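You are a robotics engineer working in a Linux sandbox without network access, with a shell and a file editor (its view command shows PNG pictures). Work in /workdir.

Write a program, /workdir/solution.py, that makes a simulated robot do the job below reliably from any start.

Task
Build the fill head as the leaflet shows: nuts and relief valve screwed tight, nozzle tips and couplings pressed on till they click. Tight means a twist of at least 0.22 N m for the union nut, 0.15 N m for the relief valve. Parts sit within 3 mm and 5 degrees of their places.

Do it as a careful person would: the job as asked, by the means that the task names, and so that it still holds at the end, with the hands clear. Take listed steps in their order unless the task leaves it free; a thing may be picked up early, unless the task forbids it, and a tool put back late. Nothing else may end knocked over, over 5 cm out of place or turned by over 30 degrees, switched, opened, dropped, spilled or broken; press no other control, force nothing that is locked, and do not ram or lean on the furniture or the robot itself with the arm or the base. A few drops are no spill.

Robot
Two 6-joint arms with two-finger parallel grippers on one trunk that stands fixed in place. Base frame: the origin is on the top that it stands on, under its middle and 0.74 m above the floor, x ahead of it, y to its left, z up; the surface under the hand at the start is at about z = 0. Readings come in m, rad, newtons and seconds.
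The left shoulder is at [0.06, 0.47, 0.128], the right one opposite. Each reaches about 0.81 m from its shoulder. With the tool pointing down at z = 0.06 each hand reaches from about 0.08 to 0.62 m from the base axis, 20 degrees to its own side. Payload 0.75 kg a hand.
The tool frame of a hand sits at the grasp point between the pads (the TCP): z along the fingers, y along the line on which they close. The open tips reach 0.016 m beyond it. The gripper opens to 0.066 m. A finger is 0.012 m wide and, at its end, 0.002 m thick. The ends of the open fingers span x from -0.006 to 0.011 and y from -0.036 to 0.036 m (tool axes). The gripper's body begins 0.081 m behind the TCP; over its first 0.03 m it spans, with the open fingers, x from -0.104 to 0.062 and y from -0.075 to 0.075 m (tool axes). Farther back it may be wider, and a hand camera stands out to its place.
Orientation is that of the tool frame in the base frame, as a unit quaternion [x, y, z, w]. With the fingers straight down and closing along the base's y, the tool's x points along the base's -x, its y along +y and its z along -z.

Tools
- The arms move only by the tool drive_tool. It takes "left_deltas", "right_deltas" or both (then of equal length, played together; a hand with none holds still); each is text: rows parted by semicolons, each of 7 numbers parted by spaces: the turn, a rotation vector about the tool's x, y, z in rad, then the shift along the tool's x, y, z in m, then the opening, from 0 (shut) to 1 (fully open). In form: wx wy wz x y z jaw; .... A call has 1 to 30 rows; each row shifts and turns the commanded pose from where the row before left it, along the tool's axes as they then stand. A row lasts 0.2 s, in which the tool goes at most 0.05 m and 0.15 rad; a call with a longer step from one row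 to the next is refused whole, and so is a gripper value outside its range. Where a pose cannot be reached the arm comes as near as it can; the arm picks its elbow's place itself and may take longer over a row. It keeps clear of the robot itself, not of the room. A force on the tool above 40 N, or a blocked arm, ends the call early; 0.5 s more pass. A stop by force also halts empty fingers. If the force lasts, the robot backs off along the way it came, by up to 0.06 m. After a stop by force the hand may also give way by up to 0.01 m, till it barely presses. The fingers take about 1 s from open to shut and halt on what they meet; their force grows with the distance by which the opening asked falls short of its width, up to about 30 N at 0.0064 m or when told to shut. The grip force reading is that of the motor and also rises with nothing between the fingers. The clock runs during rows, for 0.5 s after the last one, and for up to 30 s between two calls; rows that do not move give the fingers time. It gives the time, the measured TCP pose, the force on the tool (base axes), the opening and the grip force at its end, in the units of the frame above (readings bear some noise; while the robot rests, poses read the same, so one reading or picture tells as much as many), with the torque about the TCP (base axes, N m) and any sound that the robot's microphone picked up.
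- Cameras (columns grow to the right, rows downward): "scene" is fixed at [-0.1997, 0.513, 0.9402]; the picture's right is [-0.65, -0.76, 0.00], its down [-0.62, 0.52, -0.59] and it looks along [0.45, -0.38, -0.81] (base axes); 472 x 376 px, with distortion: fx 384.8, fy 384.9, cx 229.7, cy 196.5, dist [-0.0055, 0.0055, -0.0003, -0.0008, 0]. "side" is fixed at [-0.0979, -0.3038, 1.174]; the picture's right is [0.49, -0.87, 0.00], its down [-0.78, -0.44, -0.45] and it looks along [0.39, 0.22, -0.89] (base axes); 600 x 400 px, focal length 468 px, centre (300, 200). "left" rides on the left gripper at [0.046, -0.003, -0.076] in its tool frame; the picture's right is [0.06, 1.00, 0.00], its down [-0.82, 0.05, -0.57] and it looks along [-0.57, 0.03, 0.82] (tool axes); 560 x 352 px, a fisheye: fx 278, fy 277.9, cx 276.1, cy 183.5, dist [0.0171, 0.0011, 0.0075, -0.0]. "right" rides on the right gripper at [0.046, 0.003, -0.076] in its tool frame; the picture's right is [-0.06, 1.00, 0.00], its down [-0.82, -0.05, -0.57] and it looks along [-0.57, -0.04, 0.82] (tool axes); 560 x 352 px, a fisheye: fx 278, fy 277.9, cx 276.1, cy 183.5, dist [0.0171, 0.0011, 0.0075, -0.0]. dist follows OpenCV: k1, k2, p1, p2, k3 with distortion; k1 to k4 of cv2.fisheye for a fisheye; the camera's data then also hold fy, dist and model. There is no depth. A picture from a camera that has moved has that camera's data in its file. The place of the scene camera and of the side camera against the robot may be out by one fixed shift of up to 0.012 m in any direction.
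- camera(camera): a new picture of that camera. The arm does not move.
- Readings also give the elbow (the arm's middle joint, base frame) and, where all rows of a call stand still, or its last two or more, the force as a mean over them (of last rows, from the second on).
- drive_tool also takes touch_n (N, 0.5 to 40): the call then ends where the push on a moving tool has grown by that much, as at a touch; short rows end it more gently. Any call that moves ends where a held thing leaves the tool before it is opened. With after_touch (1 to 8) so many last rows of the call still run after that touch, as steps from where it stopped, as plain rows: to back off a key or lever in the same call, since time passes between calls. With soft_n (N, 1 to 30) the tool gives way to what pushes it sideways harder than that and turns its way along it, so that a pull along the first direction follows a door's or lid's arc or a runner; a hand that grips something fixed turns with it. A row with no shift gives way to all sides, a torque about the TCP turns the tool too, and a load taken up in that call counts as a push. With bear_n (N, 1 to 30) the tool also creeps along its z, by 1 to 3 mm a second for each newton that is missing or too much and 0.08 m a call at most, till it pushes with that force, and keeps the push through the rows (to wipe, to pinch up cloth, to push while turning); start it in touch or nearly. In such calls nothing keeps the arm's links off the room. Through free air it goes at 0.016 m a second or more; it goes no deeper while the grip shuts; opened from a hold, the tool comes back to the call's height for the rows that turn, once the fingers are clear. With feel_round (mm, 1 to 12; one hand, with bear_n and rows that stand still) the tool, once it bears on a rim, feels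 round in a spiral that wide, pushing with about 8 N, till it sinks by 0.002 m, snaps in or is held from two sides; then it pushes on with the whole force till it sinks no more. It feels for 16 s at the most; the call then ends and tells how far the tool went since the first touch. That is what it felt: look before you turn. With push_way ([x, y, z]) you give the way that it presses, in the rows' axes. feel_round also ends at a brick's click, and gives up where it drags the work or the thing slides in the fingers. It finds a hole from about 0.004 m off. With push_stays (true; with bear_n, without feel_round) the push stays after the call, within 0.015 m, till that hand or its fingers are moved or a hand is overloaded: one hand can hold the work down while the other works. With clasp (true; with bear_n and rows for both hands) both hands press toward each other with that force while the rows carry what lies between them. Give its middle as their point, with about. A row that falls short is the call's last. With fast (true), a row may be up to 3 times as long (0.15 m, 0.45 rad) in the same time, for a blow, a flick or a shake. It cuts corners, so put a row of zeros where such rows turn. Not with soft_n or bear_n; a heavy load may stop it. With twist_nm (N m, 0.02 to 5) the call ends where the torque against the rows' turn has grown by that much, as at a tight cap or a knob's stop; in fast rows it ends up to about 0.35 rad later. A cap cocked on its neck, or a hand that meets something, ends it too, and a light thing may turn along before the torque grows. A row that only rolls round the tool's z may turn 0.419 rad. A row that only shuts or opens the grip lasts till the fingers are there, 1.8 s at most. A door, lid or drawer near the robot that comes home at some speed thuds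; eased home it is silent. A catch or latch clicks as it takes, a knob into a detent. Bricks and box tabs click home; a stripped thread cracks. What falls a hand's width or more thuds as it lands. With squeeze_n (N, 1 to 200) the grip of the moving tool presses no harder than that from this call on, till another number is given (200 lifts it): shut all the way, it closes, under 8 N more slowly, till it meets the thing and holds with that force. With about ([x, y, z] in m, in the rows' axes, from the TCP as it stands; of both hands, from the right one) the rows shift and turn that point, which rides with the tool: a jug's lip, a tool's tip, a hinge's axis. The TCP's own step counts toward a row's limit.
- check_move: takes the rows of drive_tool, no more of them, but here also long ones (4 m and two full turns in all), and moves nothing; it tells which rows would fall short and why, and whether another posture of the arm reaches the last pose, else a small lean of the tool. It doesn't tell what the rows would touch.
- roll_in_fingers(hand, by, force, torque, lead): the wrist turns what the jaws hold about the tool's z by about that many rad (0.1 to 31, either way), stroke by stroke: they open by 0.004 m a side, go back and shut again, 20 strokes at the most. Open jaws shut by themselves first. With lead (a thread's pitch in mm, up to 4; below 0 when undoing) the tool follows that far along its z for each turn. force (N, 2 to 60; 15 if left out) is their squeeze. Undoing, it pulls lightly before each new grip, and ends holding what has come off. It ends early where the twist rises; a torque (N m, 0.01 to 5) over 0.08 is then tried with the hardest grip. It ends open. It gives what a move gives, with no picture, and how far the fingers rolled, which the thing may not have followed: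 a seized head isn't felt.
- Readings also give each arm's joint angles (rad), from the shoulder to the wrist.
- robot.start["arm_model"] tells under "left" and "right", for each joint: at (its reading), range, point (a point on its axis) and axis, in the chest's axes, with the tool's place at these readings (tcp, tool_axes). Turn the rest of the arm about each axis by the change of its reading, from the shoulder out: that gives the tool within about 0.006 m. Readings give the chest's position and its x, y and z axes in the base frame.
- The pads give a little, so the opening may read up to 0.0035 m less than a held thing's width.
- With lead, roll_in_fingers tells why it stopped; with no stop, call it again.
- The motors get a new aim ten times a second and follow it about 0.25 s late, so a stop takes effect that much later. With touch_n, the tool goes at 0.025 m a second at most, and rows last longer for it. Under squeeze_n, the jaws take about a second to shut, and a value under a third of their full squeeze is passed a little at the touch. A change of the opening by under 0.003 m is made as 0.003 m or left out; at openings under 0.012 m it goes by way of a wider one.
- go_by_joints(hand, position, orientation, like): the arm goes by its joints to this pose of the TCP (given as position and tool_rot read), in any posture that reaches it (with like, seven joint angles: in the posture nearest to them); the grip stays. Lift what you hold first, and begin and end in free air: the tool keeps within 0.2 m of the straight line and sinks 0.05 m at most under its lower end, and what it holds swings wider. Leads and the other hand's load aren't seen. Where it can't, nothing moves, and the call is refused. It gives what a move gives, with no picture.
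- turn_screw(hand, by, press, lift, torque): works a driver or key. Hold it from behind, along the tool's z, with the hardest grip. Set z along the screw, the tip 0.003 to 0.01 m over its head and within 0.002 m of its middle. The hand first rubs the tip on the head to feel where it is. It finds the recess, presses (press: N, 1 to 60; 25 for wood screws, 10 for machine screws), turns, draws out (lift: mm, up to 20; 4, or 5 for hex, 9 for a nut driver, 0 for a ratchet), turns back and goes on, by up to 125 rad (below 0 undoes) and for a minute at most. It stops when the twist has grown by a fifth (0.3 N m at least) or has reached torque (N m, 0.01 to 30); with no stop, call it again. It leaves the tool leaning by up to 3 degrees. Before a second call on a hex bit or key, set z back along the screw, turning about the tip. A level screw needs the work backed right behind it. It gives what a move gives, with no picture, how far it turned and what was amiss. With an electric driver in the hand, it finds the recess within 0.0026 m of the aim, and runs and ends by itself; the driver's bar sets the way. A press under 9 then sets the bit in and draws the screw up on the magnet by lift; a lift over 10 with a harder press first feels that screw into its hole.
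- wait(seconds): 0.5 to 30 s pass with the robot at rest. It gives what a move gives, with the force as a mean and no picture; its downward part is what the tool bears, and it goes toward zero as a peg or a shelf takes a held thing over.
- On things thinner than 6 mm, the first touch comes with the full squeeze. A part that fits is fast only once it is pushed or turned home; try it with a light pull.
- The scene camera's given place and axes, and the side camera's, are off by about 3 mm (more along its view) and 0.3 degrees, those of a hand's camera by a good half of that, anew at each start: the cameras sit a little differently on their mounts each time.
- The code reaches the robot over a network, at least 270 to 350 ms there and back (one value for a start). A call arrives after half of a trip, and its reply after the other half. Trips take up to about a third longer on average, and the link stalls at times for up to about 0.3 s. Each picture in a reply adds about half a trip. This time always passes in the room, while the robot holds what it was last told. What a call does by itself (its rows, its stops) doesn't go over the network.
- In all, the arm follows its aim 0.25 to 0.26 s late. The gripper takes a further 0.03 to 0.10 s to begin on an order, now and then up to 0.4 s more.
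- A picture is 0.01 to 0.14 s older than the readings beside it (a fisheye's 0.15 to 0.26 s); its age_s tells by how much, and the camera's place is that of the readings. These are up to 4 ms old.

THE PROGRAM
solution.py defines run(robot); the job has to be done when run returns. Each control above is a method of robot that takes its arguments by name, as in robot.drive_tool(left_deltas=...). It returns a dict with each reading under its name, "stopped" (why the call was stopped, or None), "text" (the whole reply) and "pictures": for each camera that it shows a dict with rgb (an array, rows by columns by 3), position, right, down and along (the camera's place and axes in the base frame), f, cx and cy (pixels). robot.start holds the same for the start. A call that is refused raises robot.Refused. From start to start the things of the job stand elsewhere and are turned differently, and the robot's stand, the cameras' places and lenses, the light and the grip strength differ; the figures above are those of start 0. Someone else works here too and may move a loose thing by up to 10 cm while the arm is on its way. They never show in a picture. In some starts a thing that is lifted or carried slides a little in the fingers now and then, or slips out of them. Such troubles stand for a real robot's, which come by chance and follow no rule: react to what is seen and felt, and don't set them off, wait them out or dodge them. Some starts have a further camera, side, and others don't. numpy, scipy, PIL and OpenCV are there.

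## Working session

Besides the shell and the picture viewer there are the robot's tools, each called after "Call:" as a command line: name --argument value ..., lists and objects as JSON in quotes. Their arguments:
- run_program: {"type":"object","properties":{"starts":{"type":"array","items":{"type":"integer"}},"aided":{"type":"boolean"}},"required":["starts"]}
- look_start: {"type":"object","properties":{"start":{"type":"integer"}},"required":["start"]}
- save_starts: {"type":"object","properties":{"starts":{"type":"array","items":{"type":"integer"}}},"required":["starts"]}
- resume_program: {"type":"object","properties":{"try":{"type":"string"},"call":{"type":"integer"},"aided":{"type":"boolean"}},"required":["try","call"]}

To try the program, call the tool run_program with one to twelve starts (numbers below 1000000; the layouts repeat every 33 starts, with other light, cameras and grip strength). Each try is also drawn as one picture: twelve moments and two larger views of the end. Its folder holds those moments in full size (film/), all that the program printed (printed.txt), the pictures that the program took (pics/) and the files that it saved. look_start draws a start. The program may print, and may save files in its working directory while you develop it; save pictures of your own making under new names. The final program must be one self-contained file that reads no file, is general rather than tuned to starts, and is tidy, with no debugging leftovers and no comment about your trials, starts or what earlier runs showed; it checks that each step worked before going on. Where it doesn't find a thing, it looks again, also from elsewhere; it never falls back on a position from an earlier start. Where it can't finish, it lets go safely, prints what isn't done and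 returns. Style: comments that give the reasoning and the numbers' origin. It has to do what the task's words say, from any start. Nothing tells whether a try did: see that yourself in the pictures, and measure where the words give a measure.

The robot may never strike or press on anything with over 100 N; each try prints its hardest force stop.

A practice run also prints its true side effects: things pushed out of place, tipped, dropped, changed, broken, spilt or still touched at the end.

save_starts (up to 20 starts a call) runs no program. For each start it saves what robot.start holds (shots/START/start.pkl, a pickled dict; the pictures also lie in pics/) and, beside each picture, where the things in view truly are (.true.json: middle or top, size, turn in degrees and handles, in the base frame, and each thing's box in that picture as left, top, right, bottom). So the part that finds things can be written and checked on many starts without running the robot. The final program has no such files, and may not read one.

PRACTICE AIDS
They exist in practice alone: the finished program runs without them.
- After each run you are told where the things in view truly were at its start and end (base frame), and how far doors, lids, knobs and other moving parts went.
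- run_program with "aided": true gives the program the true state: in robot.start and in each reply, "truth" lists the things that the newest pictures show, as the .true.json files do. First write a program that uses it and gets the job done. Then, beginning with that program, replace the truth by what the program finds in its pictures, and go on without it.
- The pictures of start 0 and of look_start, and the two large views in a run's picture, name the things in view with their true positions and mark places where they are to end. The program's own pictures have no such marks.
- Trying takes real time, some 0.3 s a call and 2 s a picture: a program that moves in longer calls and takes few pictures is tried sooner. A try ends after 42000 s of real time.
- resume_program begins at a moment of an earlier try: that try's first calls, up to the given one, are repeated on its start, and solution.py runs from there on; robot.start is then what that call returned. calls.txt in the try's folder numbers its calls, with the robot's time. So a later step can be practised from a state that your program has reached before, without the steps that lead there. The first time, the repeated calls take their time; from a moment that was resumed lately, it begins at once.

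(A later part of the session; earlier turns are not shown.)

```bash
cd /workdir && ls && ls src && wc -l src/*
```

```text
D.pkl
a1.py
a10.py
a11.py
a2.py
a3.py
a4.py
a5.py
a6.py
a7.py
a8.py
a9.py
base0.py
dev.py
kin0.py
pics
poses.pkl
runs
shots
solution.py
src
start0
util.py
v
10_geometry.py
20_shapes.py
30_camera.py
40_arm.py
   87 src/10_geometry.py
   97 src/20_shapes.py
  193 src/30_camera.py
  255 src/40_arm.py
  632 total
```

```bash
cd /workdir && cat src/10_geometry.py src/20_shapes.py
```

```text
import numpy as np
import cv2
from scipy.spatial.transform import Rotation

X, Y, Z = np.eye(3)
MM = 0.001


# --------------------------------------------------------------------------
# Poses: 4 x 4 matrices. A twist is a turn (rad) followed by a shift (m).
# --------------------------------------------------------------------------

def rot_y(a):
    c, s = np.cos(a), np.sin(a)
    return np.array([[c, 0, s], [0, 1, 0], [-s, 0, c]])


def rot_z(a):
    c, s = np.cos(a), np.sin(a)
    return np.array([[c, -s, 0], [s, c, 0], [0, 0, 1]])


def frame(turn=None, at=(0, 0, 0)):
    T = np.eye(4)
    if turn is not None:
        T[:3, :3] = turn
    T[:3, 3] = at
    return T


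def invert(T):
    return frame(T[:3, :3].T, -T[:3, :3].T @ T[:3, 3])


def apply(T, points):
    return np.asarray(points) @ T[:3, :3].T + T[:3, 3]


def shifted(T, by):
    return frame(at=by) @ T


def from_twist(x):
    return frame(cv2.Rodrigues(np.array(x[:3], float))[0], x[3:])


def to_twist(T):
    return np.r_[Rotation.from_matrix(T[:3, :3]).as_rotvec(), T[:3, 3]]


def carry_over(T):
    """The matrix that takes a small twist in T's own axes to one in its parent's."""
    R, (x, y, z) = T[:3, :3], T[:3, 3]
    skew = np.array([[0, -z, y], [z, 0, -x], [-y, x, 0]])
    return np.block([[R, np.zeros((3, 3))], [skew @ R, R]])


def norm(v):
    return np.linalg.norm(v, axis=-1)


def unit(v):
    return v / (norm(v)[..., None] + 1e-12)


def angle_between(a, b):
    return np.arccos(np.clip(unit(a) @ unit(b), -1, 1))


def heading(v):
    return np.arctan2(v[1], v[0])


def wrap(a):
    return (a + np.pi) % (2 * np.pi) - np.pi


def along(axis, at):
    """A pose at this point with its z along this axis."""
    axis = unit(np.asarray(axis, float))
    return frame(rot_z(heading(axis)) @ rot_y(np.arccos(np.clip(axis[2], -1, 1))), at)


def spread(*sigmas):
    return np.diag(np.square(sigmas))


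# --------------------------------------------------------------------------
# Shapes. All sizes are measured from hand camera pictures, in mm.
# --------------------------------------------------------------------------

# An edge shows best in one mix of red, green and blue, higher on its inner side.
# Steel takes the look of what it mirrors, so there any change of colour counts.
BRIGHT, DARK = np.array([1.0, 0, 0]), np.array([-0.2, -0.6, -0.2])
WARM, BLUE, ANY = np.array([0.8, 0, -0.8]), np.array([-0.6, -0.3, 0.9]), np.zeros(3)


def edge(points, tangents, outward, colour):
    """Edge samples as rows: point, tangent, a direction to the outer side, colour mix."""
    return np.hstack(np.broadcast_arrays(points, tangents, outward, colour))


def line_edge(a, b, outward, colour, step=4 * MM):
    a, b = np.asarray(a, float), np.asarray(b, float)
    count = max(2, int(norm(b - a) / step))
    s = (np.arange(count)[:, None] + 0.5) / count
    return edge(a + s * (b - a), unit(b - a), np.asarray(outward, float), colour)


def circle_edge(centre, radius, colour, count=20):
    a = np.arange(count) * 2 * np.pi / count
    radial = np.c_[np.cos(a), np.sin(a), 0 * a]
    return edge(centre + radius * radial, np.cross(Z, radial), radial, colour)


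def moved_edges(T, edges):
    R = T[:3, :3].T
    return np.c_[apply(T, edges[:, :3]), edges[:, 3:6] @ R, edges[:, 6:9] @ R, edges[:, 9:]]


class Turned:
    """A solid of revolution about z, from its profile of (radius, height) pairs."""

    def __init__(self, profile, colour=ANY):
        self.profile = np.array(profile, float) * MM
        self.colour = colour
        self.radius = self.profile[:, 0].max()
        self.length = self.profile[-1, 1]
        pairs = np.c_[self.profile[:-1], self.profile[1:]]
        self.cones = pairs[pairs[:, 3] > pairs[:, 1]]

    def blocks(self, eye, points, grow=0.0):
        """Which of the lines of sight from the eye to the points pass through the solid."""
        d = (points - eye)[:, None]
        r0, z0, r1, z1 = self.cones.T
        dz = np.where(abs(d[..., 2]) < 1e-9, 1e-9, d[..., 2])
        ends = np.array([z0 - grow - eye[2], z1 + grow - eye[2]])[:, None] / dz
        first, last = np.maximum(ends.min(0), 0), np.minimum(ends.max(0), 1)
        slope = (r1 - r0) / (z1 - z0 + 2 * grow)
        r_eye = r0 + grow + slope * (eye[2] - z0 + grow)
        a = (d[..., :2] ** 2).sum(-1) - (slope * dz) ** 2
        b = d[..., :2] @ eye[:2] - r_eye * slope * dz
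        c = eye[:2] @ eye[:2] - r_eye ** 2
        t = np.array([first, last, np.clip(-b / np.maximum(a, 1e-12), first, last)])
        return ((first < last) & ((a * t * t + 2 * b * t + c).min(0) < 0)).any(1)

    def outline(self, eye, step=2 * MM):
        """The edge samples on the silhouette, as seen from the eye."""
        found = [circle_edge(z * Z, r, self.colour, max(10, int(2 * np.pi * r / step))) for r, z in self.profile]
        for r0, z0, r1, z1 in self.cones:
            cosine = (r0 + (r1 - r0) / (z1 - z0) * (eye[2] - z0)) / (norm(eye[:2]) + 1e-9)
            for side in (-1, 1) if abs(cosine) < 1 else ():
                radial = rot_z(heading(eye) + side * np.arccos(cosine)) @ X
                found.append(line_edge(r0 * radial + z0 * Z, r1 * radial + z1 * Z, radial, self.colour, step))
        found = np.vstack(found)
        sight = found[:, :3] - eye
        normal = unit(np.cross(sight, found[:, 3:6]))
        hit = [self.blocks(eye, eye + 2 * (sight + side * 0.15 * MM * normal)) for side in (1, -1)]
        found[:, 6:9] = np.where(hit[0][:, None], -normal, normal)
        return found[hit[0] != hit[1]]

    def distance(self, points):
        """How far the points lie outside the solid; below zero inside."""
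        r0, z0, r1, z1 = self.cones.T
        z = points[:, 2:]
        out = norm(points[:, :2])[:, None] - (r0 + (r1 - r0) * np.clip((z - z0) / (z1 - z0), 0, 1))
        up = np.maximum(z0 - z, z - z1)
        return (np.hypot(np.maximum(out, 0), np.maximum(up, 0)) + np.minimum(np.maximum(out, up), 0)).min(1)


class Box:
    def __init__(self, low, high):
        self.low, self.high = np.array(low) * MM, np.array(high) * MM

    def blocks(self, eye, points, grow=0.0):
        d = points - eye
        ends = (np.array([self.low - grow, self.high + grow]) - eye)[:, None] / np.where(abs(d) < 1e-9, 1e-9, d)
        return np.maximum(ends.min(0).max(1), 0) < np.minimum(ends.max(0).min(1), 1)

    def distance(self, points):
        out = np.maximum(self.low - points, points - self.high)
        return norm(np.maximum(out, 0)) + np.minimum(out.max(1), 0)
```

```bash
cd /workdir && cat src/30_camera.py
```

```text
# --------------------------------------------------------------------------
# Hand camera pictures, and fitting a model's edges to them.
# --------------------------------------------------------------------------

# Corners of the finger on the tool's +y side, y counted from the pad at the tip.
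FINGER = MM * np.array([[-1.5, 0, 15.7], [8.7, 0, 15.7], [-24.4, 6.2, -48.6], [17.7, 22.4, -30.3],
                        [-1.5, 2, 15.7], [8.7, 2, 15.7], [-19, 23, -30], [17.7, 4.5, -30.3],
                        [-27, 28, -49], [29, 28, -48], [29, 6.2, -48], [-19, 30, -73], [-19, 7, -73],
                        [20, 30, -73], [20, 7, -73]])
FULL_OPENING = 66.1 * MM


def finger_corners(width, side):
    return (FINGER + width / 2 * Y) * [1, side, 1]


def finger_edges(width):
    """The edges near the fingers' ends that the hand camera sees against the room."""
    found = []
    for side in (1, -1):
        far_tip, near_tip, inner, outer = finger_corners(width, side)[:4]
        found += [line_edge(far_tip, (far_tip + inner) / 2, -side * Y, DARK, 2 * MM),
                  line_edge(far_tip, near_tip, -side * Y, DARK, 1.5 * MM),
                  line_edge(near_tip, 0.3 * near_tip + 0.7 * outer, Z, DARK, 2.5 * MM)]
    return np.vstack(found)


def picture_pose(picture):
    u, _, v = np.linalg.svd(np.array([picture["right"], picture["down"], picture["along"]], float).T)
    return frame(u @ v, picture["position"])


def sample(image, uv):
    flat = uv.astype(np.float32).reshape(len(uv), -1, 2)
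    values = cv2.remap(image, flat, None, cv2.INTER_LINEAR, borderMode=cv2.BORDER_REPLICATE)
    return values.reshape(uv.shape[:-1] + image.shape[2:])


class View:
    """One fisheye picture. pose is the camera's in the room, mount its pose in the tool."""

    def __init__(self, picture, pose, mount, width):
        self.rgb = picture["rgb"].astype(np.float32)
        self.focal = np.array([picture["f"], picture.get("fy", picture["f"])])
        self.centre = np.array([picture["cx"], picture["cy"]])
        self.bend = np.r_[np.asarray(picture["dist"])[::-1], 1.0]
        self.pose, self.mount = pose, mount
        rows, columns = self.rgb.shape[:2]
        # The lens leaves the corners black, and an edge needs some pixels on both sides.
        self.lit = np.zeros((rows, columns), np.uint8)
        self.lit[4:-4, 4:-4] = 1
        v, u = np.mgrid[:rows, :columns]
        self.lit[np.hypot(u - columns / 2, v - rows / 2) > 0.53 * columns] = 0
        self.free = self.lit.copy()
        for side in (1, -1):
            self.blank(apply(invert(mount), finger_corners(width, side)))

    def blank(self, corners):
        """Take out the pixels that a convex body with these corners (camera axes) covers."""
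        s = np.linspace(0, 0.5, 4)[:, None, None, None]
        points = (corners[:, None] * s + corners * (1 - s)).reshape(-1, 3)
        hull = cv2.convexHull(np.round(self.project(points)).astype(np.int32))
        cv2.fillConvexPoly(self.free, hull, 0)
        cv2.polylines(self.free, [hull], True, 0, 5)

    def project(self, points):
        r = np.hypot(points[..., 0], points[..., 1]) + 1e-12
        theta = np.minimum(np.arctan2(r, points[..., 2]), 1.7)
        return points[..., :2] * (theta * np.polyval(self.bend, theta ** 2) / r)[..., None] * self.focal + self.centre

    def pixels(self, points):
        """Where points of the room show in the picture."""
        return self.project(apply(invert(self.pose), points))

    def rays(self, uv):
        """The directions in the room in which these pixels look."""
        xy = (np.asarray(uv, float) - self.centre) / self.focal
        theta = bent = norm(xy)
        for _ in range(5):
            theta = bent / np.polyval(self.bend, theta ** 2)
        rays = np.concatenate([unit(xy) * np.sin(theta)[..., None], np.cos(theta)[..., None]], -1)
        return rays @ self.pose[:3, :3].T

    def at_height(self, uv, z):
        rays = self.rays(uv)
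        return self.pose[:3, 3] + rays * ((z - self.pose[2, 3]) / np.minimum(rays[..., 2:], -1e-3))

    def shows(self, uv, mask=None):
        mask = self.free if mask is None else mask
        u, v = np.moveaxis(np.clip(np.round(uv), 0, np.array(mask.shape[::-1]) - 1).astype(int), -1, 0)
        return mask[v, u] > 0


class Fit:
    """The pose of a model that best explains the picture, given a guess and its spread.

    guess is the model's pose in the camera, covariance that of a twist in the model's axes,
    and edges_from(eye) lists the edges to be seen from a point given in those axes.
    """

    NOISE = 3.0      # grey levels a pixel: a weaker step may be the grain of the picture

    def __init__(self, view, guess, covariance, edges_from, mask=None):
        self.view, self.guess, self.edges_from, self.mask = view, guess, edges_from, mask
        self.prior = np.linalg.inv(covariance)
        self.twist, self.covariance, self.pose = np.zeros(6), covariance, guess
        self.matched, self.share, self.merit = 0, 0.0, -np.inf
        edges, uv, normals, slopes = self.in_view(guess)
        if len(edges) < 8:
            return
        doubt = np.sqrt(np.percentile(np.einsum("ni,ij,nj->n", slopes, covariance, slopes), 80))
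        if doubt < 1.5:
            self.refine(np.zeros(6), (4, 3, 2))
            return
        for start in self.starts(edges, normals, covariance, doubt):
            self.refine(start, (np.clip(doubt, 4, 12), np.clip(doubt / 2, 3, 6), 3, 2, 2))

    def in_view(self, pose):
        """The visible edge samples, their pixels and normals, and how a twist moves them."""
        edges = self.edges_from(invert(pose)[:3, 3])
        uv = self.view.project(apply(pose, edges[:, :3]))
        seen = self.view.shows(uv, self.mask)
        edges, uv = edges[seen], uv[seen]
        points = edges[:, :3]
        flow = (self.view.project(apply(pose, points[:, None] + 1e-5 * np.eye(3))) - uv[:, None]) / 1e-5
        normals = unit(np.einsum("ni,nij->nj", edges[:, 3:6], flow))[:, ::-1] * [1, -1]
        shift = np.einsum("nij,nj->ni", flow, normals)
        side = np.where((shift * edges[:, 6:9]).sum(1, keepdims=True) < 0, -1, 1)
        return edges, uv, normals * side, np.c_[np.cross(points, shift), shift] * side

    @staticmethod
    def strength(change, colour):
        """How strongly a change of colour (inner minus outer side) is of the wanted kind."""
        return np.where(colour.any(-1), (change * colour).sum(-1), norm(change) / 1.7)

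    def starts(self, edges, normals, covariance, doubt, tries=1500):
        """The few best of many poses drawn from the spread, judged on a blurred picture."""
        blur = float(np.clip(doubt / 4, 1, 5))
        image = cv2.GaussianBlur(self.view.rgb, (0, 0), blur)
        every = slice(None, None, max(1, len(edges) // 70))
        edges, normals = edges[every], normals[every]
        twists = np.random.default_rng(0).normal(0, 1.2, (tries, 6)) @ np.linalg.cholesky(covariance).T
        turns = Rotation.from_rotvec(twists[:, :3]).as_matrix()
        uv = self.view.project(apply(self.guess, edges[:, :3] @ turns.transpose(0, 2, 1) + twists[:, None, 3:]))
        step = self.strength(sample(image, uv - blur * normals) - sample(image, uv + blur * normals), edges[:, 9:])
        score = np.where(self.view.shows(uv, self.mask), np.tanh(step / 25), 0.2).sum(1)
        return [np.zeros(6)] + list(twists[np.argsort(-score)[:4]])

    def search(self, uv, normals, colour, reach):
        """The offset along each normal of the best edge within reach, and its strength."""
        s = np.arange(-round(reach) - 1, round(reach) + 1.1, 0.5)
        line = uv[:, None] + normals[:, None] * s[:, None]
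        across = normals[:, None, ::-1] * [1, -1]
        values = sum(sample(self.view.rgb, line + k * across) for k in (-1, 0, 1)) / 3
        change = cv2.GaussianBlur(values[:, :-2] - values[:, 2:], (5, 1), 1.0)
        step, s, k = self.strength(change, colour[:, None]), s[1:-1], np.arange(len(uv))
        peak = (step[:, 1:-1] >= step[:, :-2]) & (step[:, 1:-1] > step[:, 2:])
        merit = np.sqrt(np.maximum(step[:, 1:-1], 0)) * peak * np.exp(-0.5 * (s[1:-1] / reach) ** 2)
        i = merit.argmax(1) + 1
        before, top, after = step[k, i - 1], step[k, i], step[k, i + 1]
        fine = np.clip(0.5 * (before - after) / np.minimum(before - 2 * top + after, -1e-6), -1, 1)
        return s[i] + 0.5 * fine, top * peak[k, i - 1]

    def refine(self, twist, reaches):
        pose = self.guess @ from_twist(twist)
        for reach in reaches:
            edges, uv, normals, slopes = self.in_view(pose)
            if len(edges) < 8:
                return
            offset, step = self.search(uv, normals, edges[:, 9:], reach)
            # Samples scatter by 0.3 pixel, and neighbours share their errors.
            trust = np.clip(step / self.NOISE - 1, 0, 1) / (0.3 ** 2 * (1 + len(edges) / 25))
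            move = np.zeros(6)
            for softness in np.geomspace(reach, max(0.9, reach / 4), 5):
                weight = trust / (1 + ((offset - slopes @ move) / softness) ** 2) ** 2
                information = slopes.T @ (slopes * weight[:, None]) + self.prior
                move = np.linalg.solve(information, slopes.T @ (weight * offset) - self.prior @ twist)
            pose = pose @ from_twist(move)
            twist = to_twist(invert(self.guess) @ pose)
        miss = offset - slopes @ move
        quality = np.tanh(step / (3 * self.NOISE)) * np.exp(-0.5 * (miss / 0.7) ** 2)
        merit = (quality - 0.25).sum() - 0.5 * twist @ self.prior @ twist
        if merit > self.merit:
            good = (abs(miss) < 1) & (step > 1.5 * self.NOISE)
            self.merit, self.matched, self.share = merit, good.sum(), good.mean()
            self.twist, self.pose, self.covariance = twist, pose, np.linalg.inv(information)
            self.samples = np.c_[uv + normals * offset[:, None], good]

    def surprise(self):
        """How many standard deviations the pose found lies from the guess."""
        return np.sqrt(self.twist @ self.prior @ self.twist)
```

```bash
cd /workdir && cat src/40_arm.py
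```

```text
# --------------------------------------------------------------------------
# The arms. Joints: waist, shoulder, elbow, forearm roll, wrist pitch, tool roll.
# --------------------------------------------------------------------------

# Link lengths from robot.start["arm_model"].
UPPER_ARM, FOREARM, HAND = np.array([0.05955, 0, 0.3]), 0.3, 0.1997
# Inside the joints' ranges, and away from the stretched elbow and the straight wrist.
LOWEST = np.array([-2.9, -1.6, 0.42, -2.8, 0.3, -2.85])
HIGHEST = np.array([2.9, 1.17, 2.95, 2.8, 2.12, 2.85])
POINTING_DOWN = np.diag([-1.0, 1, -1])


class Trouble(Exception):
    """A step has not worked out; the text says how."""


def tool_turn(azimuth, tilt):
    """Fingers down, then raised by tilt towards the azimuth; the fisheye is then underneath."""
    return rot_z(azimuth) @ rot_y(-tilt) @ POINTING_DOWN


class Arm:
    """One arm: where its tool truly is, and how to get it to a pose in spite of friction.

    The readings differ from the truth by degrees. A Kalman filter, fed by pictures of the
    manifold, learns the reasons: joint offsets, sag under gravity, play in the forearm, the
    base's place and the camera's mount. A last part holds only near the latest picture.
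    """

    OFFSETS, SAG, PLAY, BASE, MOUNT, LOCAL = (slice(0, 6), slice(6, 10), 10, slice(11, 14),
                                              slice(14, 20), slice(20, 26))
    LOCAL_SPREAD = spread(1e-3, 1.5e-3, 2e-3, 5e-3, 4e-3, 3e-3)

    def __init__(self, robot, side):
        self.robot, self.side = robot, side
        self.sign = 1 if side == "left" else -1
        self.shoulder = np.add(robot.start["arm_model"][side]["point"][1], robot.start["chest position"])
        self.read(robot.start)
        self.given_mount = invert(self.forward(self.q)) @ picture_pose(robot.start["pictures"][side])
        self.state = np.zeros(26)
        self.covariance = spread(0.02, 0.02, 0.025, 0.05, 0.05, 0.05, 1.5e-3, 3e-3, 0.01, 0.01, 0.01,
                                 0.008, 0.008, 0.005, *[0.003] * 3, *[0.002] * 3, *[0] * 6)
        self.covariance[self.LOCAL, self.LOCAL] = self.LOCAL_SPREAD
        self.last_look = self.q
        self.command, self.aim, self.direction, self.jaw = self.q, self.q, np.zeros(6), 1.0
        self.held = None

    # ---- kinematics

    def links(self, q):
        """The frames of upper arm, forearm, forearm's end and tool."""
        upper = frame(rot_z(q[0]) @ rot_y(q[1]), self.shoulder)
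        fore = upper @ frame(rot_y(q[2]), UPPER_ARM)
        wrist = fore @ frame(rot_z(q[3]), FOREARM * Z)
        pitch = rot_y(q[4])
        return upper, fore, wrist, wrist @ frame(pitch @ rot_z(q[5]), HAND * pitch[:, 2])

    def forward(self, q):
        return self.links(q)[3]

    def inverse(self, T):
        """The joints for a pose, with the wrist pitched down; None if it is out of reach."""
        wrist = T[:3, 3] - HAND * T[:3, 2] - self.shoulder
        upper, slant = norm(UPPER_ARM), np.arctan2(UPPER_ARM[0], UPPER_ARM[2])
        cosine = (wrist @ wrist - upper ** 2 - FOREARM ** 2) / (2 * upper * FOREARM)
        if abs(cosine) > 1:
            return None
        bend, waist = np.arccos(cosine), heading(wrist)
        lean = np.arctan2(norm(wrist[:2]), wrist[2]) - np.arctan2(FOREARM * np.sin(bend), upper + FOREARM * cosine)
        M = (rot_z(waist) @ rot_y(lean + bend)).T @ T[:3, :3]
        return np.array([waist, lean - slant, bend + slant, np.arctan2(M[1, 2], M[0, 2]),
                         np.arccos(np.clip(M[2, 2], -1, 1)), np.arctan2(M[2, 1], -M[2, 0])])

    def gravity(self, q):
        """The torque of the arm's own weight on each joint; the masses (kg) are estimates."""
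        upper, fore, wrist, tool = self.links(q)
        hand = 0.8 * (apply(tool, [-0.01, 0, -0.1]) - wrist[:3, 3])
        from_elbow = hand + 0.8 * FOREARM * fore[:3, 2] + 0.73 * 0.187 * fore[:3, 2]
        from_shoulder = from_elbow + upper[:3, :3] @ (1.53 * UPPER_ARM + 0.79 * 0.207 * Z)
        moments = np.array([from_shoulder, from_elbow, hand, hand])
        axes = np.array([upper[:3, 1], upper[:3, 1], fore[:3, 2], wrist[:3, 1]])
        return np.r_[0, 9.81 * (moments[:, 0] * axes[:, 1] - moments[:, 1] * axes[:, 0]), 0]

    # ---- the true pose

    def nearness(self, q):
        return np.exp(-norm(q - self.last_look) / 0.8)

    def error(self, q, state, torque):
        """True joints minus read ones."""
        error = state[self.OFFSETS] + state[self.LOCAL] * self.nearness(q) + np.r_[0, state[self.SAG], 0] * torque
        error[3] += state[self.PLAY] * np.tanh(torque[3] / 0.05)
        return error

    def tool(self, q=None):
        q = self.q if q is None else q
        return shifted(self.forward(q + self.error(q, self.state, self.gravity(q))), self.state[self.BASE])

    def mount(self):
        return self.given_mount @ from_twist(self.state[self.MOUNT])

    def joints_for(self, T, exact=True):
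        """The readings at which the tool truly has this pose; None outside the safe ranges."""
        true = self.inverse(shifted(T, -self.state[self.BASE]))
        if true is None:
            return None
        q = true - self.state[self.OFFSETS]
        for _ in range(2 if exact else 0):
            q = true - self.error(q, self.state, self.gravity(q))
        return q if (q > LOWEST).all() and (q < HIGHEST).all() else None

    def look(self):
        """A new picture, with the camera's pose as far as it is known."""
        picture = self.robot.camera(camera=self.side)["pictures"][self.side]
        q = self.inverse(picture_pose(picture) @ invert(self.given_mount))
        if q is not None and abs(q - self.q).max() < 0.05:
            self.q = q
        kept = self.nearness(self.q)
        self.state[self.LOCAL] *= kept
        self.covariance[self.LOCAL] *= kept
        self.covariance[:, self.LOCAL] *= kept
        self.covariance[self.LOCAL, self.LOCAL] += (1 - 0.95 * kept ** 2) * self.LOCAL_SPREAD
        self.last_look = self.q
        return View(picture, self.tool() @ self.mount(), self.mount(), self.width)

    def sensitivity(self, model):
        """How the state moves a model at this pose in the picture, as a twist in its axes."""
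        torque = self.gravity(self.q)

        def camera(state):
            tool = shifted(self.forward(self.q + self.error(self.q, state, torque)), state[self.BASE])
            return tool @ self.given_mount @ from_twist(state[self.MOUNT])

        back = invert(model) @ camera(self.state)
        return np.array([to_twist(back @ invert(camera(self.state + 1e-5 * e)) @ model) / 1e-5
                         for e in np.eye(len(self.state))]).T

    def learn(self, sensitivity, fit):
        """Take in a fit whose guess and spread came from the state by this sensitivity."""
        gain = self.covariance @ sensitivity.T @ fit.prior
        self.state = self.state + gain @ fit.twist
        self.covariance = self.covariance - gain @ (np.linalg.inv(fit.prior) - fit.covariance) @ gain.T

    def learn_mount(self, view):
        """The open fingers show where the camera sits on the hand."""
        sensitivity = np.zeros((6, len(self.state)))
        sensitivity[:, self.MOUNT] = -carry_over(view.mount)
        covariance = sensitivity @ self.covariance @ sensitivity.T + spread(*[1e-3] * 3, *[0.15 * MM] * 3)
        edges = finger_edges(self.width)
        fit = Fit(view, invert(view.mount), covariance, lambda eye: edges, view.lit)
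        if fit.share < 0.7:
            return False
        self.learn(sensitivity, fit)
        view.mount, view.pose = self.mount(), self.tool() @ self.mount()
        return True

    # ---- moving

    def read(self, reply):
        self.reply = reply
        turn = Rotation.from_quat(reply[self.side + "_tool_rot"]).as_matrix()
        q = self.inverse(frame(turn, reply[self.side + "_position"]))
        self.q = self.joint_readings(reply) if q is None else q
        self.width = reply[self.side + "_gripper_width"]
        self.grip_force = reply[self.side + "_grip_force"]
        self.force = np.array(reply.get(self.side + "_mean force", reply[self.side + "_force"]))

    def joint_signs(self):
        """The left arm counts its waist and its two rolls the other way round."""
        return np.array([-self.sign, 1, 1, -self.sign, 1, -self.sign])

    def joint_readings(self, reply):
        return np.delete(reply[self.side + "_joint angles"], 2) * self.joint_signs()

    def lag(self, q, direction):
        """Command minus reading for joints that arrive in this direction (from measured steps)."""
        torque = self.gravity(q)
        sag = np.array([0, 3, 7.5, 0, 1, 0]) + np.array([0, 2.8, 0, 8, 5, 0]) * torque
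        friction = np.array([2.2, 9.5, 7.5, 2.5, 3.3, 2.8]) + np.array([0, 1.35, 0, 0, 0, 0]) * abs(torque)
        return (direction * friction - sag) * 1e-3

    def synchronise(self):
        """Make the robot's commanded pose a known one: rows only tell changes."""
        command = self.q + self.lag(self.q, np.zeros(6))
        T = self.forward(command)
        self.read(self.robot.go_by_joints(
            hand=self.side, position=T[:3, 3].tolist(), orientation=Rotation.from_matrix(T[:3, :3]).as_quat().tolist(),
            like=np.insert(command * self.joint_signs(), 2, 0).tolist()))
        self.command, self.aim, self.direction = command, self.q, np.zeros(6)

    def send(self, commands, step=45 * MM, pause=1, **options):
        """Drive the commanded joints through these values, a row going one step at the most."""
        poses, last = [self.forward(self.command)], self.command
        for command in commands:
            count = 1
            while True:
                part = [self.forward(last + (command - last) * (k + 1) / count) for k in range(count)]
                rows = np.array([to_twist(invert(a) @ b) for a, b in zip(poses[-1:] + part, part)])
                excess = max(norm(rows[:, :3]).max() / 0.14, norm(rows[:, 3:]).max() / step,
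                             abs(command - last).max() / count / 0.2)
                if excess <= 1:
                    break
                count = max(count + 1, int(count * excess))
            poses, last = poses + part, command
        rows = [to_twist(invert(a) @ b) for a, b in zip(poses, poses[1:])] + [np.zeros(6)] * pause
        for first in range(0, len(rows), 30):
            text = ";".join(" ".join(f"{v:.7f}" for v in (*row, self.jaw)) for row in rows[first:first + 30])
            self.read(self.robot.drive_tool(**{self.side + "_deltas": text}, **options))
            if self.reply["stopped"]:
                self.after_stop()
                return False
        self.command = last
        return True

    def after_stop(self):
        if "now the measured one" in self.reply["stopped"]:
            self.command, self.aim, self.direction = self.q, self.q, np.zeros(6)
        else:
            reply = self.reply
            self.synchronise()
            self.reply = reply

    def follow(self, path, **options):
        """Bring the readings through these joint values. False if the robot stopped the move."""
        commands, last = [], self.q
        for q in path:
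            self.direction = np.where(abs(q - last) > 1.2e-3, np.sign(q - last), self.direction)
            commands.append(q + self.lag(q, self.direction))
            last = q
        self.aim = last
        return self.send(commands, **options)

    def miss(self, T, point):
        """How far a point that rides with the tool is from where this pose would have it."""
        return apply(T, point) - apply(self.tool(), point)

    def home_in(self, T, point=(0, 0, 0), within=0.6 * MM, tries=4):
        """Correct what friction has left over; height counts for less, as contact settles it."""
        for _ in range(tries):
            q = self.joints_for(T)
            if q is None or norm(self.miss(T, point) * [1, 1, 0.3]) < within:
                return
            gap = q - self.q
            direction = np.where(abs(gap) > 0.8e-3, np.sign(gap), 0)
            # A joint that goes on in its direction already pulls against its friction.
            command = np.where(direction == -self.direction, q + self.lag(q, direction),
                               self.command + gap * abs(direction))
            self.aim, self.direction = q, np.where(direction == 0, self.direction, direction)
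            self.send([command])

    def set_jaw(self, width, **options):
        self.jaw = float(np.clip(width / FULL_OPENING, 0, 1))
        self.send([], pause=2, **options)
```

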